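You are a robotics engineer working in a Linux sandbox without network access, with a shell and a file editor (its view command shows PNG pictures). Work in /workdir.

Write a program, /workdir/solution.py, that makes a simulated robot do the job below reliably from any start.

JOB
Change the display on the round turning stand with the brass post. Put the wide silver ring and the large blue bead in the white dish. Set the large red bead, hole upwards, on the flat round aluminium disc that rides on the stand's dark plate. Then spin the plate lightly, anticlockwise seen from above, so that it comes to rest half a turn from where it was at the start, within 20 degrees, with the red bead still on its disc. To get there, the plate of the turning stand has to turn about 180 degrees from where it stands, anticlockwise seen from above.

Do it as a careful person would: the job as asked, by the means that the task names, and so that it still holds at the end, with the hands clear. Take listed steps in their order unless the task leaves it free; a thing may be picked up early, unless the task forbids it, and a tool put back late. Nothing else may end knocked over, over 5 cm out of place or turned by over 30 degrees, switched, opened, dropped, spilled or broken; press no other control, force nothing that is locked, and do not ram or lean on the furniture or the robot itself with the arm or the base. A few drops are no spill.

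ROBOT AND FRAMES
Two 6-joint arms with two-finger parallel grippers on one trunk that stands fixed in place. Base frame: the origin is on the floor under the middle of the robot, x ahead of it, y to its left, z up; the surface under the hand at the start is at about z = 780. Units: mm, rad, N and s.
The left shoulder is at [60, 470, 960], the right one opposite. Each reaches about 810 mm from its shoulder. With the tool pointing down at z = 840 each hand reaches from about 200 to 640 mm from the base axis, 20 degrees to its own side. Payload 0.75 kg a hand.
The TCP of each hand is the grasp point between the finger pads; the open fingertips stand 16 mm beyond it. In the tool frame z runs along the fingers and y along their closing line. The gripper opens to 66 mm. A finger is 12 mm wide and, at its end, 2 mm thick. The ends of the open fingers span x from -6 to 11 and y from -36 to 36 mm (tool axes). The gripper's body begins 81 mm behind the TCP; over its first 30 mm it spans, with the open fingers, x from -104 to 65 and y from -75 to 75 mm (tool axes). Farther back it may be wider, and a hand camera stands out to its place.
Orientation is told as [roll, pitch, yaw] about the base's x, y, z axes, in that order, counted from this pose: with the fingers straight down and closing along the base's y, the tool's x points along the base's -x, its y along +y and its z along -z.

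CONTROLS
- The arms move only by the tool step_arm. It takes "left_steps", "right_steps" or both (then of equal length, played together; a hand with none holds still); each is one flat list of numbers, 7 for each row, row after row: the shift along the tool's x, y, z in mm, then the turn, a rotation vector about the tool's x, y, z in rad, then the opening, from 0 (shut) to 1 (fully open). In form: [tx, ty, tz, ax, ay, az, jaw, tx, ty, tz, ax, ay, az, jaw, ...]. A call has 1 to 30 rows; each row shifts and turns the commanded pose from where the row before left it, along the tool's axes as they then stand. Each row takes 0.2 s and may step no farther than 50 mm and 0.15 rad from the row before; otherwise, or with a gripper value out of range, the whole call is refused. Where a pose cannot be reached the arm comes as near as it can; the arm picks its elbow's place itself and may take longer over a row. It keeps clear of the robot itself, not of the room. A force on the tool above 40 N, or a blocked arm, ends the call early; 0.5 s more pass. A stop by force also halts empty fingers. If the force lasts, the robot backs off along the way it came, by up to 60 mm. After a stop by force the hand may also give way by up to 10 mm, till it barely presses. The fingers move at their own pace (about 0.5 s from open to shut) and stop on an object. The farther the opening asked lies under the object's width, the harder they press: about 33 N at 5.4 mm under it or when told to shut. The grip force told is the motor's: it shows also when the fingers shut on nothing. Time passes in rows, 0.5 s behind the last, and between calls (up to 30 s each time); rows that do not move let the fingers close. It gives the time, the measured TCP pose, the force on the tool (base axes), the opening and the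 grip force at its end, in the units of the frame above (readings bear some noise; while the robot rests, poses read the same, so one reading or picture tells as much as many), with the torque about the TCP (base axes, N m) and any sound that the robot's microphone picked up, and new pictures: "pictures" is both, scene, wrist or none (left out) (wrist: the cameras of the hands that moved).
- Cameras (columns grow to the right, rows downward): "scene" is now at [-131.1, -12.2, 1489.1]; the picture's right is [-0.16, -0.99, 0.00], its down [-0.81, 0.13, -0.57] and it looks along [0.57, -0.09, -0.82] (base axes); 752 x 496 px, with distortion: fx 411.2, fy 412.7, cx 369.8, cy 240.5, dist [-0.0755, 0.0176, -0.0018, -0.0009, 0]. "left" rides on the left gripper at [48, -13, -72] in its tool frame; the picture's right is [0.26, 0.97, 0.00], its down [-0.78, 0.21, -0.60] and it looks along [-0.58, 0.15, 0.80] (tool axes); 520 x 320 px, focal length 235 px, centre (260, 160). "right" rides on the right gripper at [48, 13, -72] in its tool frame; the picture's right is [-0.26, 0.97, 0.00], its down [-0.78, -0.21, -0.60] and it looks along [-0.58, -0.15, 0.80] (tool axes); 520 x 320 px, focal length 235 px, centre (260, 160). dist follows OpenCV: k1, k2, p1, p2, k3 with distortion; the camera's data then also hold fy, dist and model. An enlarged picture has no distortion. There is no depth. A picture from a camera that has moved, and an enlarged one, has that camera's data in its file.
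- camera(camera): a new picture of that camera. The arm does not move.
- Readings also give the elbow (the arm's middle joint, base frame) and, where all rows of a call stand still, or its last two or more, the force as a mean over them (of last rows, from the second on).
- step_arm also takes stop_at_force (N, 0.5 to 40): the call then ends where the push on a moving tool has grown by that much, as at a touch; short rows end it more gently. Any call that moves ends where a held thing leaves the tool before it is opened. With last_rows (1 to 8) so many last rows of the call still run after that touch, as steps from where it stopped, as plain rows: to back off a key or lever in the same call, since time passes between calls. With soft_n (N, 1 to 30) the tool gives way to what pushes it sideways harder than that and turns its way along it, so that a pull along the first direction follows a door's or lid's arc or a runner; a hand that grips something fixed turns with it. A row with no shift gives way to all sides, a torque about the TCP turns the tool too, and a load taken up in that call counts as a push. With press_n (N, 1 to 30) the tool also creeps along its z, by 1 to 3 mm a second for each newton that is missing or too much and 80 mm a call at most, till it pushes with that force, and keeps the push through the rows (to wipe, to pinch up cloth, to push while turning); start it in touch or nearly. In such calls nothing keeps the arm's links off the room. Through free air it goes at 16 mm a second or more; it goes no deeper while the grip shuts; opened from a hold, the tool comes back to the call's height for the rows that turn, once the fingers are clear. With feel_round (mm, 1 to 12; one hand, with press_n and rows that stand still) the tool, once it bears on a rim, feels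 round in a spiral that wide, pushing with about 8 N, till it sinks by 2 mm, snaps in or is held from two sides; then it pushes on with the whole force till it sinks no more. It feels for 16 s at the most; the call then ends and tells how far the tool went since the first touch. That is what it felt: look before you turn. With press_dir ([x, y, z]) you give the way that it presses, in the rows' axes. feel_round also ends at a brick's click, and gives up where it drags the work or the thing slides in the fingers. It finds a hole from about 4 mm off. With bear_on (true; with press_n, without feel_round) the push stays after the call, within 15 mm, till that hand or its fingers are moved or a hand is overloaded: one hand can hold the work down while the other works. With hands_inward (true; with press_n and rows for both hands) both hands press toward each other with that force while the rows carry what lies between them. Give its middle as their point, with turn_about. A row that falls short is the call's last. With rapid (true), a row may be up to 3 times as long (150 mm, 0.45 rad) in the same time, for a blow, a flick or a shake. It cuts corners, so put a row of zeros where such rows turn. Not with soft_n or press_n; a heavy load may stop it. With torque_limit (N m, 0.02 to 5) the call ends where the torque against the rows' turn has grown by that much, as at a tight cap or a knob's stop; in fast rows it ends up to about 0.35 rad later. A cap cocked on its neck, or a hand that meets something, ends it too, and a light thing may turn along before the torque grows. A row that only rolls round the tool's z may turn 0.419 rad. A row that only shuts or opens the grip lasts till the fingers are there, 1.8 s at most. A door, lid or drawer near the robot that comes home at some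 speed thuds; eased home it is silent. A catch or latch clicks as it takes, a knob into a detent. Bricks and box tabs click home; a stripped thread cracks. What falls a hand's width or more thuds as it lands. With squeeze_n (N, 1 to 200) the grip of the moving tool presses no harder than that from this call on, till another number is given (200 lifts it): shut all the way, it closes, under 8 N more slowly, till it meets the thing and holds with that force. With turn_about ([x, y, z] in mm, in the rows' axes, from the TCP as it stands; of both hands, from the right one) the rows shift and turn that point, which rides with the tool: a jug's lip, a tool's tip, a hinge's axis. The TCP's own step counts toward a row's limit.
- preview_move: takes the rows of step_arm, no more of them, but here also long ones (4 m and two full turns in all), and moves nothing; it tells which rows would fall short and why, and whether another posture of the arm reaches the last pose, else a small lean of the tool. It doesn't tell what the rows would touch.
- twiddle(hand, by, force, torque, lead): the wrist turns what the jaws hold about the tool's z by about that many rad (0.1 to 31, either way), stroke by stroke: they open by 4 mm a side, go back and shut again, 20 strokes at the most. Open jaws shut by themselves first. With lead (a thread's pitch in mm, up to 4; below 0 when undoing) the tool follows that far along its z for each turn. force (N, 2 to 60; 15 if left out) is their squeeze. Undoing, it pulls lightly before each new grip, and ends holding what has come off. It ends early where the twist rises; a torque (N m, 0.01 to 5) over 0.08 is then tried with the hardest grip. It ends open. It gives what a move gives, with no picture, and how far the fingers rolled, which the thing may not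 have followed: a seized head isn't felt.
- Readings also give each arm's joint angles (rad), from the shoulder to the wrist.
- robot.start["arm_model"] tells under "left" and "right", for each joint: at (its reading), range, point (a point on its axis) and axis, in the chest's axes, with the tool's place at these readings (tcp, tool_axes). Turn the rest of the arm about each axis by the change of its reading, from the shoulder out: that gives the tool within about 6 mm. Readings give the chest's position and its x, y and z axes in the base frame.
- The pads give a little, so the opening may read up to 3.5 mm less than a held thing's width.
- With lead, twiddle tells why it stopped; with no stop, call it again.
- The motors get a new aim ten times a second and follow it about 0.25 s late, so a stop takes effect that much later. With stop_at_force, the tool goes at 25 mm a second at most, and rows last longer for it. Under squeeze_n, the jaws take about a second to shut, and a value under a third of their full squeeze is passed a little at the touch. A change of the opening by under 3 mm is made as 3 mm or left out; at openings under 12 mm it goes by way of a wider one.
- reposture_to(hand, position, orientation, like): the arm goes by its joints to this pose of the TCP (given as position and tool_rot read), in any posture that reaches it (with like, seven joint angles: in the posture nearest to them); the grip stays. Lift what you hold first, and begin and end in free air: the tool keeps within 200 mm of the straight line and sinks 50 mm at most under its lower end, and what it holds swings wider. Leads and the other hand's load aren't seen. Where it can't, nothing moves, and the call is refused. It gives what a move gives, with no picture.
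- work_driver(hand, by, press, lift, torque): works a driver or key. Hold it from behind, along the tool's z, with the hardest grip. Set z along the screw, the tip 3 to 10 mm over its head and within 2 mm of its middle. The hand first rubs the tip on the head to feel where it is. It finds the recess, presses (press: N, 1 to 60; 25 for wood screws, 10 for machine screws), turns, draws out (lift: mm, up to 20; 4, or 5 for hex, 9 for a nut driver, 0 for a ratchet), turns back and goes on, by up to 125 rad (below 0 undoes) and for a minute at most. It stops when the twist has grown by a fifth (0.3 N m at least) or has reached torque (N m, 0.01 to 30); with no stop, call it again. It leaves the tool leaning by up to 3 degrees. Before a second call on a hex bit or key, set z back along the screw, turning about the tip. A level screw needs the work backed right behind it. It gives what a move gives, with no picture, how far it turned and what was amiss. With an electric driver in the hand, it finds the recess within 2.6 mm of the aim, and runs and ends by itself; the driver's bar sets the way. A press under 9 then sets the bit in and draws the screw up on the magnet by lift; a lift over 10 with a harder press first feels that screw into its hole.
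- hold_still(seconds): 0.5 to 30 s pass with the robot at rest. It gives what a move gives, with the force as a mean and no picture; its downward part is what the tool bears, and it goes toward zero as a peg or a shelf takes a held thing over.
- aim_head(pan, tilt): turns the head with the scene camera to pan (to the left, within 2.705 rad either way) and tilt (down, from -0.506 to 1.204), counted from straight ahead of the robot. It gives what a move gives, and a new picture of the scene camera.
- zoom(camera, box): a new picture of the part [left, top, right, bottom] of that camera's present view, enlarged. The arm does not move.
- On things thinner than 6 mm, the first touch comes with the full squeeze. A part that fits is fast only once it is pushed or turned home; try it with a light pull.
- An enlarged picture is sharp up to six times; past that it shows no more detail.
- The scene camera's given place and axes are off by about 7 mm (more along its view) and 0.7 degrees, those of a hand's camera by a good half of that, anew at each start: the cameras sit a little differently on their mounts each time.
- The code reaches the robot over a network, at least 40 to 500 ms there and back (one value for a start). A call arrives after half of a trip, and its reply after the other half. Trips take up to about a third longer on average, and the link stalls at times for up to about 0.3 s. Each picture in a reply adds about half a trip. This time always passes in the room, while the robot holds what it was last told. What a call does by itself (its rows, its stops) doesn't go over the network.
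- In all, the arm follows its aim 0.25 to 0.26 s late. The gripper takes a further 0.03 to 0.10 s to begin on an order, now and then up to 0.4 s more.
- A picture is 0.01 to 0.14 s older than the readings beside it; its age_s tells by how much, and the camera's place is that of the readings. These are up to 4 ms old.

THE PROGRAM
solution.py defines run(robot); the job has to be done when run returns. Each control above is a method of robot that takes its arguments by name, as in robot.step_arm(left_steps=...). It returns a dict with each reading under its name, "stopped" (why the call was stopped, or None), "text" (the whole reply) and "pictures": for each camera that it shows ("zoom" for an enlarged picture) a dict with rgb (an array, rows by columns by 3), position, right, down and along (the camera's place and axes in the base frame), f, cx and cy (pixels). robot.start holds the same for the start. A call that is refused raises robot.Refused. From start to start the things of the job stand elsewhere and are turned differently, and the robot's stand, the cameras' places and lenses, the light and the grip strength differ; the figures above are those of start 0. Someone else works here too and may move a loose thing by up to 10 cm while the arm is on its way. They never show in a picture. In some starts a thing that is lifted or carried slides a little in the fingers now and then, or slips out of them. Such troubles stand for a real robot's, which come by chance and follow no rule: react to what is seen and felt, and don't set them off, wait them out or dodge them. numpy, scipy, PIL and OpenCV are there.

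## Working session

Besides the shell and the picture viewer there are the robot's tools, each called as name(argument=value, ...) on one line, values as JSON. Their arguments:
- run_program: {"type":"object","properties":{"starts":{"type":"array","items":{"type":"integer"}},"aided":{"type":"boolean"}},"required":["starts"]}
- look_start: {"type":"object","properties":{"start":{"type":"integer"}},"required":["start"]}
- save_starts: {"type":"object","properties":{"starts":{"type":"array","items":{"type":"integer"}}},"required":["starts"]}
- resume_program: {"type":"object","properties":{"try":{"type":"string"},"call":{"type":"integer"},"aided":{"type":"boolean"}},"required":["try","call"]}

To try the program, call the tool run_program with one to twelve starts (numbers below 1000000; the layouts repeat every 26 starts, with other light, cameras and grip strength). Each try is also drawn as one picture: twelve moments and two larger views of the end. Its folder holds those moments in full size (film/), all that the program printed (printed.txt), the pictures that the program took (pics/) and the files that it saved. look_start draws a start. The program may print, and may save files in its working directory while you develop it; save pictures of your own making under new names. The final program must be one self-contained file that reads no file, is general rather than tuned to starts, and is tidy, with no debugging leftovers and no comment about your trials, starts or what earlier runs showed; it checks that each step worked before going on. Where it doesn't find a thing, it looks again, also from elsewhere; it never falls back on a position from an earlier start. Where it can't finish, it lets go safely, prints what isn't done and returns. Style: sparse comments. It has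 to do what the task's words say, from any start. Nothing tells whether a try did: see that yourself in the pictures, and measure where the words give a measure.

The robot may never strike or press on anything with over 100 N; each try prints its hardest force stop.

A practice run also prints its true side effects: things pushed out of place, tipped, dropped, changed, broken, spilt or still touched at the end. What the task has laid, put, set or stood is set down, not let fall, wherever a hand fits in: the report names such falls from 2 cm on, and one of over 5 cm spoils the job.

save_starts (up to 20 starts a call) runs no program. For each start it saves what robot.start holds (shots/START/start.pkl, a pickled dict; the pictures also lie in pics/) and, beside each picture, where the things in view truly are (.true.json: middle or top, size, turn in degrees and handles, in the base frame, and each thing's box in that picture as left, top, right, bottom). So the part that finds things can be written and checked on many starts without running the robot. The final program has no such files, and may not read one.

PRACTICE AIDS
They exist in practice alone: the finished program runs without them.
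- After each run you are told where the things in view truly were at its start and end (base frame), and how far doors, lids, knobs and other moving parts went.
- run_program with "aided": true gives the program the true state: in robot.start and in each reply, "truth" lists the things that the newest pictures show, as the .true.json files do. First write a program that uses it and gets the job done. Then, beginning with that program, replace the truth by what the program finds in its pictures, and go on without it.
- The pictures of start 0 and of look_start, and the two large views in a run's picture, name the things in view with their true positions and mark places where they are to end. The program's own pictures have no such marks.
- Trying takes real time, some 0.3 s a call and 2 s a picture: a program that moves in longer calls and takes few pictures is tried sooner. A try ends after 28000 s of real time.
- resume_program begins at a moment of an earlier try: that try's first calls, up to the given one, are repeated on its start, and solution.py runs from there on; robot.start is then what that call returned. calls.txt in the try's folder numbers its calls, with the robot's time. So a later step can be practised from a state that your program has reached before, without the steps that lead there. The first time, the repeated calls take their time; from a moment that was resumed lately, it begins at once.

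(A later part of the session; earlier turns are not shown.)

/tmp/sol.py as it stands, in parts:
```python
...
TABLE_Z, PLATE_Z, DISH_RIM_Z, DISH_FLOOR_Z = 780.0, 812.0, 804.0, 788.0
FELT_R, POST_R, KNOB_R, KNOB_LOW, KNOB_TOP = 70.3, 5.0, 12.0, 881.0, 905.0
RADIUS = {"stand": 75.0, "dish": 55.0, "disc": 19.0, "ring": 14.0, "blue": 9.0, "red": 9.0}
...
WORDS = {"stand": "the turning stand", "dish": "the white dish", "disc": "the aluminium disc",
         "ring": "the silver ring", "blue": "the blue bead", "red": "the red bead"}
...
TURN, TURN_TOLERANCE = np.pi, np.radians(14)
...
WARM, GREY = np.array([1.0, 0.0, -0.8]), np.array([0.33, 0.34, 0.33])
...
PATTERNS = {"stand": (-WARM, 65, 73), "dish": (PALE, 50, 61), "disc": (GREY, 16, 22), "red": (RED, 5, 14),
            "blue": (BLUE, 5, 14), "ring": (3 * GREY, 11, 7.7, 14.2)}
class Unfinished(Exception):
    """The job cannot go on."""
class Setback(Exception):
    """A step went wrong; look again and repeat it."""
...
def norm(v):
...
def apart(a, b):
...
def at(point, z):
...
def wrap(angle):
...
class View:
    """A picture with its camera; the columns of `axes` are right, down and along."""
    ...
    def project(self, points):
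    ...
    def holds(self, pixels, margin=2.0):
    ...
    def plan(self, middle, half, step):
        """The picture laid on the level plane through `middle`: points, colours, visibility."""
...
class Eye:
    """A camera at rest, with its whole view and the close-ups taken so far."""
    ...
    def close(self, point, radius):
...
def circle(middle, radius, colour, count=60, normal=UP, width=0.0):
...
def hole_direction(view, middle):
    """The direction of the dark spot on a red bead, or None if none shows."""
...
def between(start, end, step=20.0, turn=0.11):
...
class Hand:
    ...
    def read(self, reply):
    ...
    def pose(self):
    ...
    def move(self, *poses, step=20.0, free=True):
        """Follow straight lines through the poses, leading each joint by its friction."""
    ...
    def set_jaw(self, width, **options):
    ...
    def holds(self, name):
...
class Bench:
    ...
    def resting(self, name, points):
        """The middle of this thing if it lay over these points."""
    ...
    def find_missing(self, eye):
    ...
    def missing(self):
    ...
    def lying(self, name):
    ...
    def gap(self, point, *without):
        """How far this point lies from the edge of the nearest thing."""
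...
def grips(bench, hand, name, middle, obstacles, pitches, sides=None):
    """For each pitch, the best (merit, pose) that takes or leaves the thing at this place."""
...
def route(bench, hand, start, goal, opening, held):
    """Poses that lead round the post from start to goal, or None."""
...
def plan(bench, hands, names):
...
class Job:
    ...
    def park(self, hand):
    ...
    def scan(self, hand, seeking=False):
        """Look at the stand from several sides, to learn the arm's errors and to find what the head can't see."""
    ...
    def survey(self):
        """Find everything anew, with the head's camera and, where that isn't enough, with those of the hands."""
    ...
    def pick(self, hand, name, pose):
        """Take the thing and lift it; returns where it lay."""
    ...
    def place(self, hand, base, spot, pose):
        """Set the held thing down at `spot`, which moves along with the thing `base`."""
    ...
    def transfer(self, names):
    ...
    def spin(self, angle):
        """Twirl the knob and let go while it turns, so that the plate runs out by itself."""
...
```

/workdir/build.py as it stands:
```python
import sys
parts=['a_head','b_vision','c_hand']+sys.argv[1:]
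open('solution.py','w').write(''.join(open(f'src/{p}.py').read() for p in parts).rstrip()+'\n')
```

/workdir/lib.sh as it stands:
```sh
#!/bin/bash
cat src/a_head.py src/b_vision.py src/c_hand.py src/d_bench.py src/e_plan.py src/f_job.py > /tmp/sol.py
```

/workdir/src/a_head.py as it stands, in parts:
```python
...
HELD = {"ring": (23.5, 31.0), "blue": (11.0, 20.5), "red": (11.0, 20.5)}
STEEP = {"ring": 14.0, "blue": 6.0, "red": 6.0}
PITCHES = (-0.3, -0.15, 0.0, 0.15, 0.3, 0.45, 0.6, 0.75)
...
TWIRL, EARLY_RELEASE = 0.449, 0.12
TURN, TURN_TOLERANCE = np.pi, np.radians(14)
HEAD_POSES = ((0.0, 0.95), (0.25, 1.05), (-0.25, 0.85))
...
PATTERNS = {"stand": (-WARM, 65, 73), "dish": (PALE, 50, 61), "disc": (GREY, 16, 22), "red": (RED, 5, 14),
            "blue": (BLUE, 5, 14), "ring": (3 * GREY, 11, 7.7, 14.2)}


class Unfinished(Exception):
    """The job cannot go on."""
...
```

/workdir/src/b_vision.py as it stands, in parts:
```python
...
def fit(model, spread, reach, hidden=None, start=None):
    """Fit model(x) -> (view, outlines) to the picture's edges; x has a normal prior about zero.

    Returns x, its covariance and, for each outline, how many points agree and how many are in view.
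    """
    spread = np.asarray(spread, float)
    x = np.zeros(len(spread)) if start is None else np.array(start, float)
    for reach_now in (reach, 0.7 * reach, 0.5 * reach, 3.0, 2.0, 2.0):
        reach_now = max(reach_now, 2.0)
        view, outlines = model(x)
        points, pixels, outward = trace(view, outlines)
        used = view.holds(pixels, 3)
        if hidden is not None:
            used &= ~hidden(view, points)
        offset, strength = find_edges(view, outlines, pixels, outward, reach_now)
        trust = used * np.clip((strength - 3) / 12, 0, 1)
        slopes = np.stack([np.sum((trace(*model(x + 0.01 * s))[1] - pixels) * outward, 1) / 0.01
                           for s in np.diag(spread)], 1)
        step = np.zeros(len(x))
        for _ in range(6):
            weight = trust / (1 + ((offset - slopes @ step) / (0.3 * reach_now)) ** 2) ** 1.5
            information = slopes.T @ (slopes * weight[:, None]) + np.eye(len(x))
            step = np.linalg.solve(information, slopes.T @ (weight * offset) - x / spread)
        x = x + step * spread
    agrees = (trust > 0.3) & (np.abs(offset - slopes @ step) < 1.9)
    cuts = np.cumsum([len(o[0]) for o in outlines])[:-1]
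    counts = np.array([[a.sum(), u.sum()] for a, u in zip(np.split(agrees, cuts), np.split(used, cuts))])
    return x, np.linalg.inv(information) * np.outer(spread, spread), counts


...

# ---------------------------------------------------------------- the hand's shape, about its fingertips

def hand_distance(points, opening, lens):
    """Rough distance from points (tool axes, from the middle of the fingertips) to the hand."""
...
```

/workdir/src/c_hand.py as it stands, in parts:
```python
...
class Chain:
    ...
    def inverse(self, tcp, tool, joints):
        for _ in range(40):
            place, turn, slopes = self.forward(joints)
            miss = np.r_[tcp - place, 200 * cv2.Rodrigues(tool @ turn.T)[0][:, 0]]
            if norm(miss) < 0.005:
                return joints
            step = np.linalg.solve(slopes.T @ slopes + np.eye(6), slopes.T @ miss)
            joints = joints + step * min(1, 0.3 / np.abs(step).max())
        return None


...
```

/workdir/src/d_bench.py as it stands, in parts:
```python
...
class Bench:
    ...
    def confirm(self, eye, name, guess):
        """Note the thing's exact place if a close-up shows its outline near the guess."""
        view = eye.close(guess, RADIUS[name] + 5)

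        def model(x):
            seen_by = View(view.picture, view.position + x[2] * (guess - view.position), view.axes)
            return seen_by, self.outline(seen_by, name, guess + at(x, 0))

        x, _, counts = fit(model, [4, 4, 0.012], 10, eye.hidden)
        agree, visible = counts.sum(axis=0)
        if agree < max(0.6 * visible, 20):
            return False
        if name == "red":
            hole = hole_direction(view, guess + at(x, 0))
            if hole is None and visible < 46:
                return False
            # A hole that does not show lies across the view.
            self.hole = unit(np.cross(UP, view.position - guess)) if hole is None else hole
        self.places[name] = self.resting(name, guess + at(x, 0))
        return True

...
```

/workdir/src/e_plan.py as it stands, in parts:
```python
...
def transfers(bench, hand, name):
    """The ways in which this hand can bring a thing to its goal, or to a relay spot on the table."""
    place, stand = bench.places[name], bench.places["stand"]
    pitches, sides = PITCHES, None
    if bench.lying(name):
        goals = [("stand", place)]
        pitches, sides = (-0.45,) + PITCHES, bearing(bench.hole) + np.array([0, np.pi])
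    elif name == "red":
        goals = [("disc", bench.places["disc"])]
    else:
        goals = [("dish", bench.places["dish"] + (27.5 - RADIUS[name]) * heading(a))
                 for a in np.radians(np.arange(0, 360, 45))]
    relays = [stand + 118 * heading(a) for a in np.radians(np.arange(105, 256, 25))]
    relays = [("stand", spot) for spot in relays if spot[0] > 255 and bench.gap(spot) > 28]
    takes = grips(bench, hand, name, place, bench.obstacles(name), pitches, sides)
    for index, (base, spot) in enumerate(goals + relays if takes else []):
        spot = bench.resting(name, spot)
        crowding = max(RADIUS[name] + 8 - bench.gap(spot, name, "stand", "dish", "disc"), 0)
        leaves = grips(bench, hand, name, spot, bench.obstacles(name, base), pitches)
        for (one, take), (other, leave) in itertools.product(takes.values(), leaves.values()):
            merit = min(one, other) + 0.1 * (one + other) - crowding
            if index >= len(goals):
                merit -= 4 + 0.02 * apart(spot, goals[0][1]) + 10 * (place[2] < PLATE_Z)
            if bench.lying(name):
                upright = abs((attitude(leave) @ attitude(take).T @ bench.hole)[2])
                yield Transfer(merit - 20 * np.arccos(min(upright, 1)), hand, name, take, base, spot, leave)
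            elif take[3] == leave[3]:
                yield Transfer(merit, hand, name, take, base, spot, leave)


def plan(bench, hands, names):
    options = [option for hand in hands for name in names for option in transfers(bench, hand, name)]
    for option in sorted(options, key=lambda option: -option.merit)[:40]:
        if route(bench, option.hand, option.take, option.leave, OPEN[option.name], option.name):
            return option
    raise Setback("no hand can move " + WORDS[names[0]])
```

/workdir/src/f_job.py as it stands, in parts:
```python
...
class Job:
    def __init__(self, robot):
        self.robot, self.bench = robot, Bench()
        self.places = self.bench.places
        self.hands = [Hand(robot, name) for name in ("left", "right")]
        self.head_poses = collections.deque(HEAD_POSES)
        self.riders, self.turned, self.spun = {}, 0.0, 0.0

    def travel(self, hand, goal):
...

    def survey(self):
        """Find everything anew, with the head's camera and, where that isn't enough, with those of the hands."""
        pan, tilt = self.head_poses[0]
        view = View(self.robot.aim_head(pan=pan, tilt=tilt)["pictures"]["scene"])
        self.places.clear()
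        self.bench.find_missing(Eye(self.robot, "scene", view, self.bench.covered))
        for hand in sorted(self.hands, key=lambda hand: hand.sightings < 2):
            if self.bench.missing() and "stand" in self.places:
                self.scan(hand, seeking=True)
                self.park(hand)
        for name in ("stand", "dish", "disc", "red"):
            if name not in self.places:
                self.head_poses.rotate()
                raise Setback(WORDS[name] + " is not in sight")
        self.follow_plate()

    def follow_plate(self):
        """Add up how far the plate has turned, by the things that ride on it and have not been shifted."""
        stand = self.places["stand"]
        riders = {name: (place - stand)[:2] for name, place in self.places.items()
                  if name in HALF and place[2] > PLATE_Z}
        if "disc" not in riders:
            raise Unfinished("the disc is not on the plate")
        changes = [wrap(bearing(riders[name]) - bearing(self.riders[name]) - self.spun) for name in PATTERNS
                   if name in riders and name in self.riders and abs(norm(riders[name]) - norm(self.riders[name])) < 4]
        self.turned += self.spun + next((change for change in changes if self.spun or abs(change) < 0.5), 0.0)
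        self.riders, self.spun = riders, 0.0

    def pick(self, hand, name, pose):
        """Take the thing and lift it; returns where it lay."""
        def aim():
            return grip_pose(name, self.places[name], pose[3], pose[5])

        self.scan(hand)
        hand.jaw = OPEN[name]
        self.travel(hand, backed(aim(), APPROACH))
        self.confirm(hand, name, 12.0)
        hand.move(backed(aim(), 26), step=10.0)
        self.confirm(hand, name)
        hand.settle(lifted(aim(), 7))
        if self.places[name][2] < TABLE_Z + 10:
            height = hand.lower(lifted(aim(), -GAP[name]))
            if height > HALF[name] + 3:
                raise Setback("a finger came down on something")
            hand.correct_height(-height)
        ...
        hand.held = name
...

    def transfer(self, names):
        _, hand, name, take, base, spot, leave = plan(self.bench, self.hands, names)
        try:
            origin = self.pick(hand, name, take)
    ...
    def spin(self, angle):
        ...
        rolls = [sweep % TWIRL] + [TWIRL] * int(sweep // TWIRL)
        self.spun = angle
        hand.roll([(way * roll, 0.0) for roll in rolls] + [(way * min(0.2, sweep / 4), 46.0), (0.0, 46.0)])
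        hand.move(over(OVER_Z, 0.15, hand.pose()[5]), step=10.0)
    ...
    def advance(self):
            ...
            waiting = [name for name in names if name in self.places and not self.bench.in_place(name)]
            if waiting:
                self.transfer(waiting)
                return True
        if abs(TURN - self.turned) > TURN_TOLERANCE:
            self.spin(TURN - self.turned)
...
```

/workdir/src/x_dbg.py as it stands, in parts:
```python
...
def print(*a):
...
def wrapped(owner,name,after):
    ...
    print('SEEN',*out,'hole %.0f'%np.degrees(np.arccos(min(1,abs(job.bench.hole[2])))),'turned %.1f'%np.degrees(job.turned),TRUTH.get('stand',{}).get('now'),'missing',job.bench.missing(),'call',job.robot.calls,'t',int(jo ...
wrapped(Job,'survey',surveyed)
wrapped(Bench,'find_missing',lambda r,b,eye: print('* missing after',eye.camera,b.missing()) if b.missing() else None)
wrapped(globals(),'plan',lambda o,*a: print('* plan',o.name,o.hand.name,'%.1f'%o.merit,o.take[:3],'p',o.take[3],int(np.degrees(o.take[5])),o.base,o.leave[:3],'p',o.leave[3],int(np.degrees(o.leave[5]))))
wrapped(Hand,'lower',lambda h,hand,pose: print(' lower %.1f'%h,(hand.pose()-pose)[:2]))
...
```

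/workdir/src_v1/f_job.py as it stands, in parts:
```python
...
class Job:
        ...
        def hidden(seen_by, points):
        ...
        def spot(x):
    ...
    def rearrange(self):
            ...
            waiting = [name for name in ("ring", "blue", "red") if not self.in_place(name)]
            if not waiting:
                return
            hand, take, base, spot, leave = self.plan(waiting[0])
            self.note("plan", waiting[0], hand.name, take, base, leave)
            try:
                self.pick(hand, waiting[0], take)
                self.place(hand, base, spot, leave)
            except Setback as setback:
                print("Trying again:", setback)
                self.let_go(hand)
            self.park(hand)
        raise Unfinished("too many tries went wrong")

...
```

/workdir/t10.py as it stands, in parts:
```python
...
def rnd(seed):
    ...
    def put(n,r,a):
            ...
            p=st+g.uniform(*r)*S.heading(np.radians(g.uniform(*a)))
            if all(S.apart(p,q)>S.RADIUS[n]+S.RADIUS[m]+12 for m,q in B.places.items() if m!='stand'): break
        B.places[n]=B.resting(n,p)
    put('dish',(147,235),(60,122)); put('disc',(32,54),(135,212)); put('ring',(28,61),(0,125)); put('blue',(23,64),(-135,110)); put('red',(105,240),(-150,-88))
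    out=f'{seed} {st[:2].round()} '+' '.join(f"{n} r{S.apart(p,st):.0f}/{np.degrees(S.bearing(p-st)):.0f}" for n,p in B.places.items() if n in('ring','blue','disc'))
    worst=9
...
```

View /tmp/m.png

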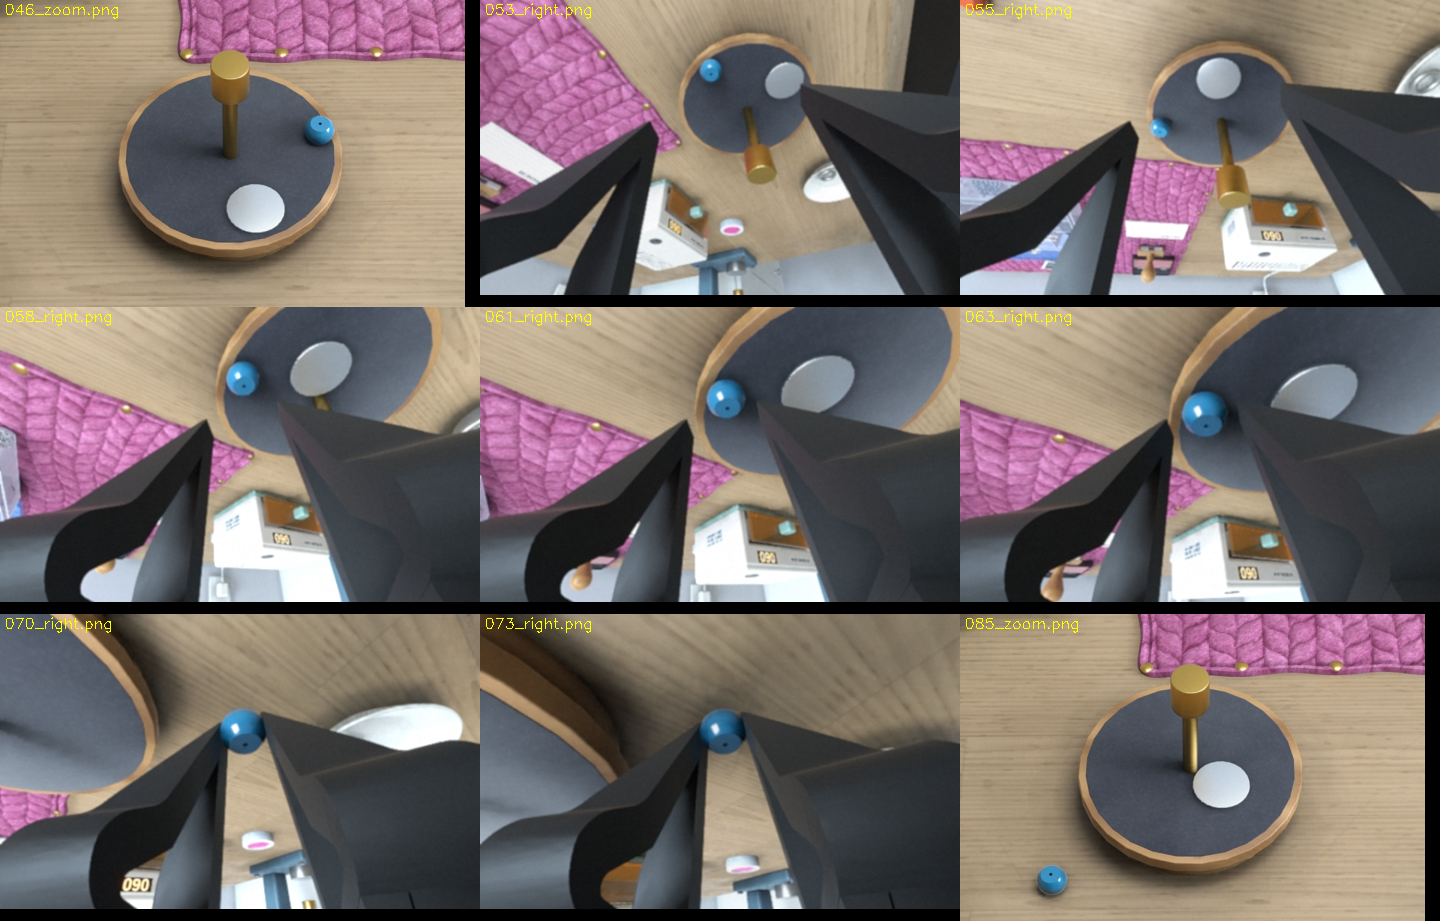

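```bash
cd /workdir && cat > ed.py <<'E'
def sub(p,*pairs):
    p='src/'+p+'.py'; s=open(p).read()
    for a,b in pairs:
        assert s.count(a)==1,(p,a,s.count(a))
        s=s.replace(a,b)
    open(p,'w').write(s)
def cut(p,start,end,new):
    p='src/'+p+'.py'; s=open(p).read(); i=s.index(start); j=s.index(end,i) if end else len(s)
    open(p,'w').write(s[:i]+new+s[j:])
E
python - <<'E'
from ed import *
sub('a_head',('STEEP = {"ring": 14.0, "blue": 6.0, "red": 6.0}','STEEP = {"ring": 14.0, "blue": 8.0, "red": 8.0}'),
 ('np.radians(14)','np.radians(16)'),
 ('''"ring": (3 * GREY, 11, 7.7, 14.2)}
''','''"ring": (3 * GREY, 11, 7.7, 14.2)}
# The range of a thing's red over its green and over its blue.
TINTS = {"disc": (0.6, 1.35), "ring": (0.6, 1.35), "red": (1.5, np.inf), "blue": (0.0, 0.75)}
'''))
sub('b_vision',('''        used = view.holds(pixels, 3)
        if hidden is not None:
            used &= ~hidden(view, points)
        offset''','''        used = view.holds(pixels, 3) & (view.colours(pixels).min(axis=-1) < 252)
        if hidden is not None:
            used &= ~hidden(view, points)
        offset'''),
('''

# ---------------------------------------------------------------- the hand's shape''','''

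def has_tint(view, name, middle):
    colours = view.colours(view.project(circle(middle, PATTERNS[name][1], None, 24)[0])) + 1
    ratios = colours[:, :1] / colours[:, 1:]
    return np.all((ratios > TINTS[name][0]) & (ratios < TINTS[name][1]), axis=1).mean() > 0.2


def felt_grain(view, middle):
    """The fine pattern of the plate's bare felt, by angle and radius."""
    points, colours, seen = view.plan(middle, 70, 0.5)
    level, inside = np.log(colours + 5), seen & (apart(points, middle) < FELT_R)
    bare = inside & (np.abs(level - np.median(level[inside], axis=0)).max(axis=-1) < 0.3)
    fine, coarse = (cv2.GaussianBlur(level.mean(axis=-1), (0, 0), blur) for blur in (1.6, 3.5))
    grain = np.sign(fine - coarse) * cv2.erode(bare.astype(np.uint8), np.ones((13, 13)))
    flags = cv2.INTER_LINEAR | cv2.WARP_FILL_OUTLIERS
    grain = cv2.warpPolar(grain.astype(np.float32), (140, 720), (140, 140), 140, flags) * np.sqrt(np.arange(140))
    return grain / max(np.linalg.norm(grain), 1e-9)


def turn_between(before, after):
    """The anticlockwise turn that best lays one grain on the other, and how alike they then are."""
    likeness = np.fft.irfft(np.sum(np.fft.rfft(before, axis=0) * np.fft.rfft(after, axis=0).conj(), axis=1))
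    return 2 * np.pi * np.argmax(likeness) / len(likeness), likeness.max()


# ---------------------------------------------------------------- the hand's shape'''))
sub('d_bench',('''        agree, visible = counts.sum(axis=0)
        if agree < max(0.6 * visible, 20):
            return False
        if name == "red":
            hole = hole_direction(view, guess + at(x, 0))
''','''        place, (agree, visible) = guess + at(x, 0), counts.sum(axis=0)
        if agree < max(0.5 * visible, 20) or (name in TINTS and not has_tint(view, name, place)):
            return False
        if name == "red":
            hole = hole_direction(view, place)
'''),('self.resting(name, guess + at(x, 0))','self.resting(name, place)'))
sub('f_job',('        self.riders, self.turned, self.spun = {}, 0.0, 0.0\n','        self.first_grain, self.turned = None, 0.0\n'),('        self.spun = angle\n',''))
cut('f_job','    def survey(self)','    def pick(','''    def survey(self):
        """Find everything anew, with the head's camera and, where that isn't enough, with those of the hands."""
        pan, tilt = self.head_poses[0]
        view = View(self.robot.aim_head(pan=pan, tilt=tilt)["pictures"]["scene"])
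        eye = Eye(self.robot, "scene", view, self.bench.covered)
        self.places.clear()
        self.bench.find_missing(eye)
        for hand in sorted(self.hands, key=lambda hand: hand.sightings < 2):
            if self.bench.missing() and "stand" in self.places:
                self.scan(hand, seeking=True)
                self.park(hand)
        for name in ("stand", "dish", "disc", "red"):
            if name not in self.places:
                self.head_poses.rotate()
                raise Setback(WORDS[name] + " is not in sight")
        self.measure_turn(eye)
        if self.places["disc"][2] < PLATE_Z:
            raise Unfinished("the disc is not on the plate")

    def measure_turn(self, eye):
        grain = felt_grain(eye.close(self.places["stand"], RADIUS["stand"]), self.places["stand"])
        if self.first_grain is None:
            self.first_grain = grain
        angle, likeness = turn_between(self.first_grain, grain)
        if likeness < 0.1:
            self.head_poses.rotate()
            raise Setback("the plate's turn can't be made out")
        self.turned = wrap(angle - 0.7 * TURN) + 0.7 * TURN

''')
sub('x_dbg',("wrapped(Job,'survey',surveyed)","wrapped(Job,'survey',surveyed)\nwrapped(globals(),'turn_between',lambda r,a,b: print(' grain %.2f'%r[1]))"))
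s=open('t10.py').read()
s=s.replace("put('dish',(147,235),(60,122)); put('disc',(32,54),(135,212)); put('ring',(28,61),(0,125)); put('blue',(23,64),(-135,110)); put('red',(105,240),(-150,-88))",
"put('dish',(140,300),(55,128)); put('disc',(25,54),(0,360)); put('ring',(21,61),(0,360)); put('blue',(16,64),(0,360)); put('red',(92,300),(-155,-70))").replace("+12 for m","+4 for m").replace("in('ring','blue','disc'))","!='stand')").replace('[:14]','[:24]')
open('t10.py','w').write(s)
E
./lib.sh; OMP_NUM_THREADS=1 timeout 570 python t10.py 0 90
```

```text
12 [367.   5.] dish r169/81 disc r32/-119 ring r26/-37 blue r57/1 red r205/-146 | blue l 5.4 p0.6 dish FAIL no hand can move the silver ring
17 [ 412. -104.] dish r199/71 disc r36/154 ring r45/-95 blue r17/91 red r218/-148 | ring r 0.9 p0.15 stand | ring l 8.4 p0.15 dish FAIL no hand can move the blue bead
35 [365. -42.] dish r291/62 disc r25/163 ring r57/-68 blue r24/-8 red r166/-155 | ring r -1.6 p0.3 stand | ring l 8.1 p0.15 dish | blue r -7.7 p0.15 stand | blue l -10.7 p0.3 stand | blue l -11.3 p0.15 stand | blue l -10.3 p0.15 stand | blue l -11.3 p0.15 stand
11 [370.   9.] dish r145/66 disc r52/25 ring r26/-19 blue r46/133 red r198/-99 | blue l 8.4 p0.15 dish | ring r -10.9 p0.6 stand | ring l 8.4 p0.15 dish | red r -2.9 p0.75 disc
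44 [411.   2.] dish r295/67 disc r50/59 ring r35/-116 blue r46/-16 red r178/-75 | ring l -1.6 p0.6 dish | blue r -4.1 p0.45 stand | blue l 8.3 p0.15 dish | red r -8.6 p0.15 stand | red l 7.8 p0.3 disc
65 [361.   9.] dish r235/75 disc r26/52 ring r41/135 blue r57/-133 red r193/-78 | ring l 7.6 p0.3 dish | blue l 7.3 p0.3 dish | red r -8.5 p0.15 stand | red l 4.7 p0.6 disc
88 [356.  -7.] dish r250/103 disc r29/62 ring r48/-140 blue r26/-51 red r149/-78 | ring l 6.2 p0.3 dish | blue r 0.3 p0.3 stand | blue l 8.4 p0.15 dish | red r -8.3 p0.3 stand | red l 7.6 p0.3 disc
5 [ 401. -102.] dish r186/59 disc r36/147 ring r23/18 blue r64/-125 red r141/-118 | blue l 2.6 p0.75 dish | ring r -7.5 p0.15 stand | ring l 5.8 p0.3 dish | red r 7.7 p0.15 disc
6 [372. -68.] dish r200/127 disc r43/-117 ring r26/19 blue r57/3 red r296/-85 | blue r 6.1 p0.15 dish | ring r -6.0 p0.15 stand | ring r 7.3 p0.3 dish | red r 8.4 p0.15 disc
54 [359.   9.] dish r232/61 disc r38/-120 ring r26/-27 blue r61/171 red r240/-143 | blue l 8.3 p0.15 dish | ring r -5.9 p0.45 stand | ring l 7.2 p0.3 dish | red r 8.4 p0.15 disc
73 [415. -53.] dish r298/71 disc r26/-52 ring r50/29 blue r21/163 red r247/-145 | blue l 6.9 p0.45 dish | ring l -5.5 p0.6 dish | red r 7.4 p0.3 disc
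53 [404.   6.] dish r289/63 disc r44/-65 ring r49/-1 blue r53/105 red r155/-104 | blue l 8.1 p0.15 dish | ring l -5.5 p0.6 dish | red r 7.8 p0.3 disc
58 [361. -15.] dish r173/117 disc r29/110 ring r58/-168 blue r29/-18 red r180/-133 | ring l 8.0 p0.15 dish | blue r -3.6 p0.6 stand | blue l 6.8 p0.3 dish | red l 6.6 p0.45 disc
71 [414.  -1.] dish r242/70 disc r26/-172 ring r23/-69 blue r34/113 red r230/-78 | blue l 7.8 p0.3 dish | ring r -3.1 p0.3 stand | ring l 8.1 p0.15 dish | red r 7.7 p0.3 disc
82 [417. -92.] dish r297/85 disc r52/81 ring r33/-17 blue r23/-173 red r167/-82 | blue l 2.9 p0.75 dish | ring r -3.0 p0.45 stand | ring l 7.9 p0.15 dish | red r 4.8 p0.6 disc
70 [353. -44.] dish r294/109 disc r38/75 ring r21/-78 blue r27/6 red r164/-141 | ring r -1.7 p0.45 stand | ring l 8.4 p0.15 dish | blue l -2.8 p0.6 dish | red l 6.7 p0.45 disc
43 [365. -54.] dish r274/98 disc r32/-89 ring r32/151 blue r38/-16 red r278/-131 | ring l 7.6 p0.3 dish | blue r -2.4 p0.15 stand | blue l 8.4 p0.15 dish | red r 7.8 p0.3 disc
3 [392.   3.] dish r233/62 disc r38/172 ring r27/-96 blue r62/102 red r227/-96 | blue l 8.3 p0.15 dish | ring r -2.2 p0.3 stand | ring l 7.0 p0.15 dish | red r 7.7 p0.3 disc
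26 [389. -42.] dish r254/114 disc r41/-132 ring r35/-14 blue r41/73 red r146/-108 | blue l 7.8 p0.3 dish | ring r -2.2 p0.45 stand | ring l 8.1 p0.0 dish | red r 8.4 p0.15 disc
56 [362. -87.] dish r256/95 disc r32/-142 ring r31/11 blue r44/-44 red r105/-83 | blue r 2.4 p0.75 dish | ring r -1.9 p0.3 stand | ring l 8.1 p0.15 dish | red r 7.9 p0.3 disc
59 [421. -37.] dish r200/69 disc r30/2 ring r60/37 blue r61/153 red r239/-146 | blue l 8.2 p0.15 dish | ring l 1.0 p0.45 dish | red r -1.5 p0.6 disc
33 [406. -46.] dish r181/98 disc r35/-88 ring r43/73 blue r18/41 red r163/-154 | ring l 7.1 p0.3 dish | blue l -1.5 p0.6 dish | red r 8.0 p0.15 disc
25 [360.  -4.] dish r199/55 disc r31/-3 ring r52/44 blue r27/-84 red r283/-125 | ring l 7.5 p0.15 dish | blue r -1.4 p0.45 stand | blue l 6.4 p0.45 dish | red r 2.8 p0.6 disc
39 [412. -49.] dish r189/97 disc r48/54 ring r30/-21 blue r48/-85 red r229/-137 | blue r 2.9 p0.75 dish | ring r -1.1 p0.3 stand | ring l 7.8 p0.15 dish | red l 3.7 p0.75 disc
```

```bash
cd /workdir && python - <<'E'
from ed import *
sub('e_plan',('''    relays = [("stand", spot) for spot in relays if spot[0] > 255 and bench.gap(spot) > 28]
''','''    relays = [("stand", spot) for spot in relays if spot[0] > 255 and bench.gap(spot) > 28
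              and (place[2] > PLATE_Z or bench.lying(name) or apart(spot, goals[0][1]) < apart(place, goals[0][1]) - 20
                   or name == "red")]
'''),('''    raise Setback("no hand can move " + WORDS[names[0]])
''','''    return None
'''))
E
sed -n '/^def transfers/,$p' src/e_plan.py
```

```text
def transfers(bench, hand, name):
    """The ways in which this hand can bring a thing to its goal, or to a relay spot on the table."""
    place, stand = bench.places[name], bench.places["stand"]
    pitches, sides = PITCHES, None
    if bench.lying(name):
        goals = [("stand", place)]
        pitches, sides = (-0.45,) + PITCHES, bearing(bench.hole) + np.array([0, np.pi])
    elif name == "red":
        goals = [("disc", bench.places["disc"])]
    else:
        goals = [("dish", bench.places["dish"] + (27.5 - RADIUS[name]) * heading(a))
                 for a in np.radians(np.arange(0, 360, 45))]
    relays = [stand + 118 * heading(a) for a in np.radians(np.arange(105, 256, 25))]
    relays = [("stand", spot) for spot in relays if spot[0] > 255 and bench.gap(spot) > 28
              and (place[2] > PLATE_Z or bench.lying(name) or apart(spot, goals[0][1]) < apart(place, goals[0][1]) - 20
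                   or name == "red")]
    takes = grips(bench, hand, name, place, bench.obstacles(name), pitches, sides)
    for index, (base, spot) in enumerate(goals + relays if takes else []):
        spot = bench.resting(name, spot)
        crowding = max(RADIUS[name] + 8 - bench.gap(spot, name, "stand", "dish", "disc"), 0)
        leaves = grips(bench, hand, name, spot, bench.obstacles(name, base), pitches)
        for (one, take), (other, leave) in itertools.product(takes.values(), leaves.values()):
            merit = min(one, other) + 0.1 * (one + other) - crowding
            if index >= len(goals):
                merit -= 4 + 0.02 * apart(spot, goals[0][1]) + 10 * (place[2] < PLATE_Z)
            if bench.lying(name):
                upright = abs((attitude(leave) @ attitude(take).T @ bench.hole)[2])
                yield Transfer(merit - 20 * np.arccos(min(upright, 1)), hand, name, take, base, spot, leave)
            elif take[3] == leave[3]:
                yield Transfer(merit, hand, name, take, base, spot, leave)


def plan(bench, hands, names):
    options = [option for hand in hands for name in names for option in transfers(bench, hand, name)]
    for option in sorted(options, key=lambda option: -option.merit)[:40]:
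        if route(bench, option.hand, option.take, option.leave, OPEN[option.name], option.name):
            return option
    return None
```

```bash
cd /workdir && python - <<'E'
from ed import *
cut('e_plan','    relays = [("stand", spot) for spot in relays if','    takes = grips(','    relays = [("stand", spot) for spot in relays if spot[0] > 255 and bench.gap(spot) > 28]\n')
sub('f_job',('''    def transfer(self, names):
        _, hand, name, take, base, spot, leave = plan(self.bench, self.hands, names)
''','''    def transfer(self, option):
        _, hand, name, take, base, spot, leave = option
'''),('''            if waiting:
                self.transfer(waiting)
                return True
''','''            if not waiting:
                continue
            option = plan(self.bench, self.hands, waiting)
            if option:
                self.transfer(option)
            elif self.turned < TURN / 3:
                print("Turning the plate a little, to bring", WORDS[waiting[0]], "within reach")
                self.spin(TURN / 4)
            else:
                raise Unfinished("no hand can move " + WORDS[waiting[0]])
            return True
'''))
sub('x_dbg',("lambda o,*a: print('* plan'","lambda o,*a: o and print('* plan'"))
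open('src/x_drop.py','w').write('''
_travel=Job.travel; DROPPED=set()
def travel(self,hand,goal):
    name=hand.held
    if name and name not in DROPPED:
        DROPPED.add(name)
        g=np.random.default_rng(int(abs(self.robot.start['left_position'][0])*100)+len(DROPPED))
        way=route(self.bench,hand,hand.pose(),goal,max(hand.opening,hand.jaw),name)
        poses=[p for a,b in zip([hand.pose()]+way,way) for p in between(a,b,8.0)]
        k=int(g.uniform(0.1,0.8)*len(poses)); hand.move(*poses[2:k:3],poses[k],step=22.0)
        print('! drop',name,hand.pose()[:3]); hand.set_jaw(hand.opening+8); hand.set_jaw(0.0)
        raise Setback('dropped on purpose')
    _travel(self,hand,goal)
Job.travel=travel
''')
E
python build.py d_bench e_plan f_job x_dbg x_drop && python -c "import solution"
```

```text
(no output)
```

run_program(starts=[3,5,10,12], aided=true)

```text
start 3: the program ran to its end; ended at 388 s after 228 calls; force stops 0; side effects: none; picture: runs/022_start3/film.png
truly, at the start (base frame, mm): wide silver ring middle [388.0, -38.0, 815.0], turned -44.0 degrees; trinket dish middle [265.0, 103.0, 792.0], turned 73.0 degrees; large blue ceramic bead middle [391.0, -83.0, 819.0], turned -67.0 degrees; large red ceramic bead middle [309.0, -235.0, 787.0], turned -67.0 degrees; aluminium pendant blank middle [318.0, -50.0, 813.0], turned -90.0 degrees; plate of the turning stand middle [360.0, -50.0, 813.0], turned to -0.0 degrees (shut 0.0, open 360.0); turning display stand middle [360.0, -50.0, 790.0], turned -90.0 degrees; start key of the UV lamp middle [565.0, 75.0, 869.0], slid to -0.0 (shut 0.0, open 2.0); tray of the UV lamp middle [565.0, 115.0, 802.0], slid to 0.0 (shut 0.0, open 92.0); UV resin lamp middle [595.0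, 115.0, 824.0], turned -90.0 degrees; mould of pink resin gel middle [505.0, 250.0, 788.0], turned -90.0 degrees; spool of rust brown waxed thread middle [610.0, -305.0, 805.0], turned -90.0 degrees; spool of purple and white waxed thread middle [611.0, -406.0, 805.0], turned -90.0 degrees; bead box middle [630.0, -350.0, 805.0], turned -90.0 degrees; spool of black waxed thread middle [651.0, -328.0, 804.0], turned -90.0 degrees
truly, at the end (base frame, mm): wide silver ring middle [256.0, 91.0, 791.0], turned -119.0 degrees; trinket dish middle [265.0, 102.0, 792.0], turned 73.0 degrees; large blue ceramic bead middle [280.0, 119.0, 795.0], turned -91.0 degrees; large red ceramic bead middle [400.0, -55.0, 822.0], turned 14.0 degrees; aluminium pendant blank middle [402.0, -55.0, 813.0], turned 83.0 degrees; plate of the turning stand middle [360.0, -50.0, 813.0], turned to 173.4 degrees (shut 0.0, open 360.0); mould of pink resin gel middle [505.0, 250.0, 788.0], turned -90.0 degrees; lever of the embossing press middle [577.0, 402.0, 1015.0], turned to -0.0 degrees (shut 0.0, open 76.0); ram of the press middle [575.0, 440.0, 927.0], slid to -0.0 (shut 0.0, open 40.0); silver flower link middle [558.0, -265.0, 787.0], turned -48.0 degrees; brass bangle middle [330.0, -650.0, 784.0], turned -90.0 degrees; turning display stand middle [360.0, -50.0, 790.0], turned -90.0 degrees; spool of rust brown waxed thread middle [610.0, -305.0, 805.0], turned -90.0 degrees; spool of purple and white waxed thread middle [611.0, -406.0, 805.0], turned -90.0 degrees; bead box middle [630.0, -350.0, 805.0], turned -90.0 degrees; start key of the UV lamp middle [565.0, 75.0, 869.0], slid to -0.0 (shut 0.0, open 2.0)
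truly, parts that move: plate of the turning stand turns from 0 (shut) to 360 (open) degrees: -0 at the start, -0.9 to 173.4 on the way, 173.4 at the end; start key of the UV lamp slides from 0 (shut) to 2 (open) mm: -0 at the start, -0 to -0 on the way, -0 at the end; tray of the UV lamp slides from 0 (shut) to 92 (open) mm: 0 at the start, 0 to 0 on the way, 0 at the end; lever of the embossing press turns from 0 (shut) to 76 (open) degrees: -0 at the start, -0 to -0 on the way, -0 at the end; ram of the press slides from 0 (shut) to 40 (open) mm: -0 at the start, -0 to -0 on the way, -0 at the end
Looking again, because dropped on purpose
Looking again, because dropped on purpose
Looking again, because dropped on purpose
Done; the plate turned 174 degrees.

start 5: the program ran to its end; ended at 645 s after 359 calls; force stops 2, the hardest at 40 N; side effects: bracelet stand was pushed out of place; wide silver ring was let fall 3 cm into its place; picture: runs/022_start5/film.png
truly, at the start (base frame, mm): wide silver ring middle [393.0, -56.0, 815.0], turned -172.0 degrees; trinket dish middle [324.0, 72.0, 792.0], turned 21.0 degrees; large blue ceramic bead middle [382.0, -153.0, 819.0], turned 120.0 degrees; large red ceramic bead middle [269.0, -172.0, 787.0], turned -118.0 degrees; aluminium pendant blank middle [310.0, -96.0, 813.0], turned -43.0 degrees; plate of the turning stand middle [360.0, -100.0, 813.0], turned to -0.0 degrees (shut 0.0, open 360.0); start key of the UV lamp middle [565.0, 25.0, 869.0], slid to -0.0 (shut 0.0, open 2.0); turning display stand middle [360.0, -100.0, 790.0], turned -90.0 degrees; tray of the UV lamp middle [565.0, 65.0, 802.0], slid to 0.0 (shut 0.0, open 92.0); UV resin lamp middle [595.0, 65.0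, 824.0], turned -90.0 degrees; mould of pink resin gel middle [505.0, 200.0, 788.0], turned -90.0 degrees; silver flower link middle [559.0, -301.0, 789.0], turned -114.0 degrees; silver flower link middle [558.0, -315.0, 787.0], turned -48.0 degrees; silver flower link middle [572.0, -294.0, 788.0], turned -42.0 degrees; spool of rust brown waxed thread middle [610.0, -355.0, 805.0], turned -90.0 degrees; bead box middle [630.0, -400.0, 805.0], turned -90.0 degrees
truly, at the end (base frame, mm): wide silver ring middle [383.0, 45.0, 783.0], turned 66.0 degrees; trinket dish middle [324.0, 82.0, 792.0], turned 33.0 degrees; large blue ceramic bead middle [325.0, 65.0, 795.0], turned 173.0 degrees; large red ceramic bead middle [269.0, -172.0, 787.0], turned -118.0 degrees; aluminium pendant blank middle [349.0, 14.0, 813.0], turned -86.0 degrees; plate of the turning stand middle [386.0, -35.0, 813.0], turned to -85.0 degrees (shut 0.0, open 360.0); lever of the embossing press middle [577.0, 352.0, 1015.0], turned to -0.0 degrees (shut 0.0, open 76.0); ram of the press middle [575.0, 390.0, 927.0], slid to -0.0 (shut 0.0, open 40.0); mould of pink resin gel middle [505.0, 200.0, 788.0], turned -90.0 degrees; turning display stand middle [386.0, -35.0, 790.0], turned -55.0 degrees; spool of rust brown waxed thread middle [610.0, -355.0, 805.0], turned -90.0 degrees; spool of purple and white waxed thread middle [611.0, -456.0, 805.0], turned -90.0 degrees; tray of the UV lamp middle [565.0, 65.0, 802.0], slid to 0.0 (shut 0.0, open 92.0); bead box middle [630.0, -400.0, 805.0], turned -90.0 degrees; start key of the UV lamp middle [565.0, 25.0, 869.0], slid to -0.0 (shut 0.0, open 2.0); UV resin lamp middle [595.0, 65.0, 824.0], turned -90.0 degrees
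truly, parts that move: plate of the turning stand turns from 0 (shut) to 360 (open) degrees: -0 at the start, -86.2 to -0 on the way, -85 at the end; start key of the UV lamp slides from 0 (shut) to 2 (open) mm: -0 at the start, -0 to -0 on the way, -0 at the end; tray of the UV lamp slides from 0 (shut) to 92 (open) mm: 0 at the start, 0 to 0 on the way, 0 at the end; lever of the embossing press turns from 0 (shut) to 76 (open) degrees: -0 at the start, -0 to -0 on the way, -0 at the end; ram of the press slides from 0 (shut) to 40 (open) mm: -0 at the start, -0 to -0 on the way, -0 at the end
n, because a finger came down on something
Looking again, because the hand's camera does not find the stand
Looking again, because the blue bead is not where it was
Looking again, because the blue bead is not where it was
Looking again, because the hand's camera does not find the stand
Looking again, because dropped on purpose
! stopped call 332 stopped in row 7 (left hand): the force on the tool passed its limit at 40 N (the readings are from after the stop); the commanded pose is now the measured one | clock: 587.5 left_position: [398.5, -10.9, 830.7] left_tool_rot: [-0.099, -0.171, -0.164] left_contact_force: [5.3, -6.7, 3.0] left_moment: [0.27, 0.33, 0.08] left_opening: 38.8 left_finger_force: 0.1 left_joint angles: [0.976, 0.843, 0.0, 1.028, -0.063, 1.082, 0.827] left_elbow: [208.1, 251.9, 1115
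Looking again, because a move was stopped: stopped in row 7 (left hand): the force on the tool passed its limit at 40 N (the readings are from after the stop); the commanded pose is now the measured one
! stopped call 347 stopped in row 6 (right hand): the arm was blocked (arm near the robot's body); the commanded pose is now the measured one | clock: 610.4 left_position: [296.3, 345.9, 985.0] left_tool_rot: [-0.082, -0.274, 0.053] left_contact_force: [-4.7, 3.5, -4.9] left_moment: [-0.19, -0.39, -0.05] left_opening: 38.8 left_finger_force: 0.1 left_joint angles: [0.546, -0.45, 0.0, 2.288, -0.098, 1.033, 0.623] left_elbow: [-5.8, 509.9, 12
Looking again, because a move was stopped: stopped in row 6 (right hand): the arm was blocked (arm near the robot's body); the commanded pose is now the measured one
! stopped call 356 stopped in row 11 (right hand): the force on the tool passed its limit at 40 N (the readings are from after the stop); the commanded pose is now the measured one | clock: 635.1 left_position: [297.1, 345.7, 986.1] left_tool_rot: [-0.082, -0.274, 0.052] left_contact_force: [-1.6, -0.4, -0.2] left_moment: [-0.05, -0.12, 0.04] left_opening: 38.8 left_finger_force: 0.1 left_joint angles: [0.546, -0.449, 0.0, 2.283, -0.096, 1.037, 0.623] left_elbow: [-5.1, 510.0, 1
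Looking again, because a move was stopped: stopped in row 11 (right hand): the force on the tool passed its limit at 40 N (the readings are from after the stop); the commanded pose is now the measured one
Stopped, because too many steps went wrong
Not done: the silver ring is not seen in the dish; the red bead is not seen upright on the disc; the plate was last seen turned by -25 degrees

start 10: the program ran to its end; ended at 375 s after 203 calls; force stops 0; side effects: wide silver ring was let fall 3 cm into its place; picture: runs/022_start10/film.png
truly, at the start (base frame, mm): wide silver ring middle [391.0, -6.0, 815.0], turned -128.0 degrees; trinket dish middle [273.0, 129.0, 792.0], turned 165.0 degrees; large blue ceramic bead middle [392.0, -84.0, 819.0], turned 0.0 degrees; large red ceramic bead middle [332.0, -169.0, 787.0], turned -69.0 degrees; aluminium pendant blank middle [328.0, -19.0, 813.0], turned -42.0 degrees; plate of the turning stand middle [360.0, -50.0, 813.0], turned to -0.0 degrees (shut 0.0, open 360.0); turning display stand middle [360.0, -50.0, 790.0], turned -90.0 degrees; start key of the UV lamp middle [565.0, 75.0, 869.0], slid to -0.0 (shut 0.0, open 2.0); tray of the UV lamp middle [565.0, 115.0, 802.0], slid to 0.0 (shut 0.0, open 92.0); UV resin lamp middle [595.0, 115.0, 824.0], turned -90.0 degrees; silver flower link middle [559.0, -251.0, 789.0], turned -114.0 degrees; silver flower link middle [558.0, -265.0, 787.0], turned -48.0 degrees; silver flower link middle [572.0, -244.0, 788.0], turned -42.0 degrees; mould of pink resin gel middle [505.0, 250.0, 788.0], turned -90.0 degrees; spool of rust brown waxed thread middle [610.0, -305.0, 805.0], turned -90.0 degrees; bead box middle [630.0, -350.0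, 805.0], turned -90.0 degrees
truly, at the end (base frame, mm): wide silver ring middle [280.0, 123.0, 791.0], turned 176.0 degrees; trinket dish middle [273.0, 129.0, 792.0], turned 165.0 degrees; large blue ceramic bead middle [262.0, 142.0, 795.0], turned -3.0 degrees; large red ceramic bead middle [392.0, -82.0, 822.0], turned 64.0 degrees; aluminium pendant blank middle [393.0, -83.0, 813.0], turned 137.0 degrees; plate of the turning stand middle [361.0, -52.0, 813.0], turned to 177.2 degrees (shut 0.0, open 360.0); lever of the embossing press middle [577.0, 402.0, 1015.0], turned to -0.0 degrees (shut 0.0, open 76.0); mould of pink resin gel middle [505.0, 250.0, 788.0], turned -90.0 degrees; ram of the press middle [575.0, 440.0, 927.0], slid to -0.0 (shut 0.0, open 40.0); silver flower link middle [558.0, -265.0, 787.0], turned -48.0 degrees; turning display stand middle [361.0, -52.0, 790.0], turned -88.0 degrees; spool of rust brown waxed thread middle [610.0, -305.0, 805.0], turned -90.0 degrees; spool of purple and white waxed thread middle [611.0, -406.0, 805.0], turned -90.0 degrees; brass bangle middle [330.0, -650.0, 784.0], turned -90.0 degrees; bead box middle [630.0, -350.0, 805.0], turned -90.0 degrees; spool of black waxed thread middle [651.0, -328.0, 804.0], turned -90.0 degrees
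truly, parts that move: plate of the turning stand turns from 0 (shut) to 360 (open) degrees: -0 at the start, -0.6 to 177.2 on the way, 177.2 at the end; start key of the UV lamp slides from 0 (shut) to 2 (open) mm: -0 at the start, -0 to -0 on the way, -0 at the end; tray of the UV lamp slides from 0 (shut) to 92 (open) mm: 0 at the start, 0 to 0 on the way, 0 at the end; lever of the embossing press turns from 0 (shut) to 76 (open) degrees: -0 at the start, -0 to -0 on the way, -0 at the end; ram of the press slides from 0 (shut) to 40 (open) mm: -0 at the start, -0 to -0 on the way, -0 at the end
Looking again, because dropped on purpose
Looking again, because dropped on purpose
Looking again, because dropped on purpose
Done; the plate turned 179 degrees.

start 12: the program ran to its end; ended at 555 s after 326 calls; force stops 0; side effects: wide silver ring was let fall 3 cm into its place; picture: runs/022_start12/film.png
truly, at the start (base frame, mm): wide silver ring middle [355.0, -3.0, 815.0], turned 27.0 degrees; trinket dish middle [441.0, 106.0, 792.0], turned -18.0 degrees; large blue ceramic bead middle [394.0, -96.0, 819.0], turned -128.0 degrees; large red ceramic bead middle [232.0, -130.0, 787.0], turned 138.0 degrees; aluminium pendant blank middle [324.0, -64.0, 813.0], turned -55.0 degrees; plate of the turning stand middle [360.0, -50.0, 813.0], turned to 0.0 degrees (shut 0.0, open 360.0); turning display stand middle [360.0, -50.0, 790.0], turned -90.0 degrees; start key of the UV lamp middle [565.0, 75.0, 869.0], slid to -0.0 (shut 0.0, open 2.0); tray of the UV lamp middle [565.0, 115.0, 802.0], slid to 0.0 (shut 0.0, open 92.0); UV resin lamp middle [595.0, 115.0, 824.0], turned -90.0 degrees; mould of pink resin gel middle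 [505.0, 250.0, 788.0], turned -90.0 degrees; lever of the embossing press middle [577.0, 402.0, 1015.0], turned to -0.0 degrees (shut 0.0, open 76.0); spool of rust brown waxed thread middle [610.0, -305.0, 805.0], turned -90.0 degrees; order card middle [695.0, -95.0, 784.0], turned -90.0 degrees; spool of purple and white waxed thread middle [611.0, -406.0, 805.0], turned -90.0 degrees; ram of the press middle [575.0, 440.0, 927.0], slid to -0.0 (shut 0.0, open 40.0)
truly, at the end (base frame, mm): wide silver ring middle [414.0, 91.0, 796.0], turned 47.0 degrees; trinket dish middle [441.0, 106.0, 792.0], turned -18.0 degrees; large blue ceramic bead middle [454.0, 91.0, 795.0], turned -112.0 degrees; large red ceramic bead middle [397.0, -37.0, 822.0], turned -113.0 degrees; aluminium pendant blank middle [397.0, -36.0, 813.0], turned 122.0 degrees; plate of the turning stand middle [360.0, -51.0, 813.0], turned to 177.9 degrees (shut 0.0, open 360.0); mould of pink resin gel middle [505.0, 250.0, 788.0], turned -90.0 degrees; lever of the embossing press middle [577.0, 402.0, 1015.0], turned to -0.0 degrees (shut 0.0, open 76.0); ram of the press middle [575.0, 440.0, 927.0], slid to -0.0 (shut 0.0, open 40.0); turning display stand middle [360.0, -51.0, 790.0], turned -90.0 degrees; silver flower link middle [558.0, -265.0, 787.0], turned -48.0 degrees; silver flower link middle [559.0, -252.0, 789.0], turned -114.0 degrees; brass bangle middle [330.0, -650.0, 784.0], turned -90.0 degrees; spool of rust brown waxed thread middle [610.0, -305.0, 805.0], turned -90.0 degrees; spool of purple and white waxed thread middle [611.0, -406.0, 805.0], turned -90.0 degrees; bead box middle [630.0, -350.0, 805.0], turned -90.0 degrees
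truly, parts that move: plate of the turning stand turns from 0 (shut) to 360 (open) degrees: 0 at the start, -6.4 to 177.9 on the way, 177.9 at the end; start key of the UV lamp slides from 0 (shut) to 2 (open) mm: -0 at the start, -0 to -0 on the way, -0 at the end; tray of the UV lamp slides from 0 (shut) to 92 (open) mm: 0 at the start, 0 to 0 on the way, 0 at the end; lever of the embossing press turns from 0 (shut) to 76 (open) degrees: -0 at the start, -0 to -0 on the way, -0 at the end; ram of the press slides from 0 (shut) to 40 (open) mm: -0 at the start, -0 to -0 on the way, -0 at the end
Looking again, because dropped on purpose
Looking again, because dropped on purpose
Looking again, because dropped on purpose
Done; the plate turned 178 degrees.
```

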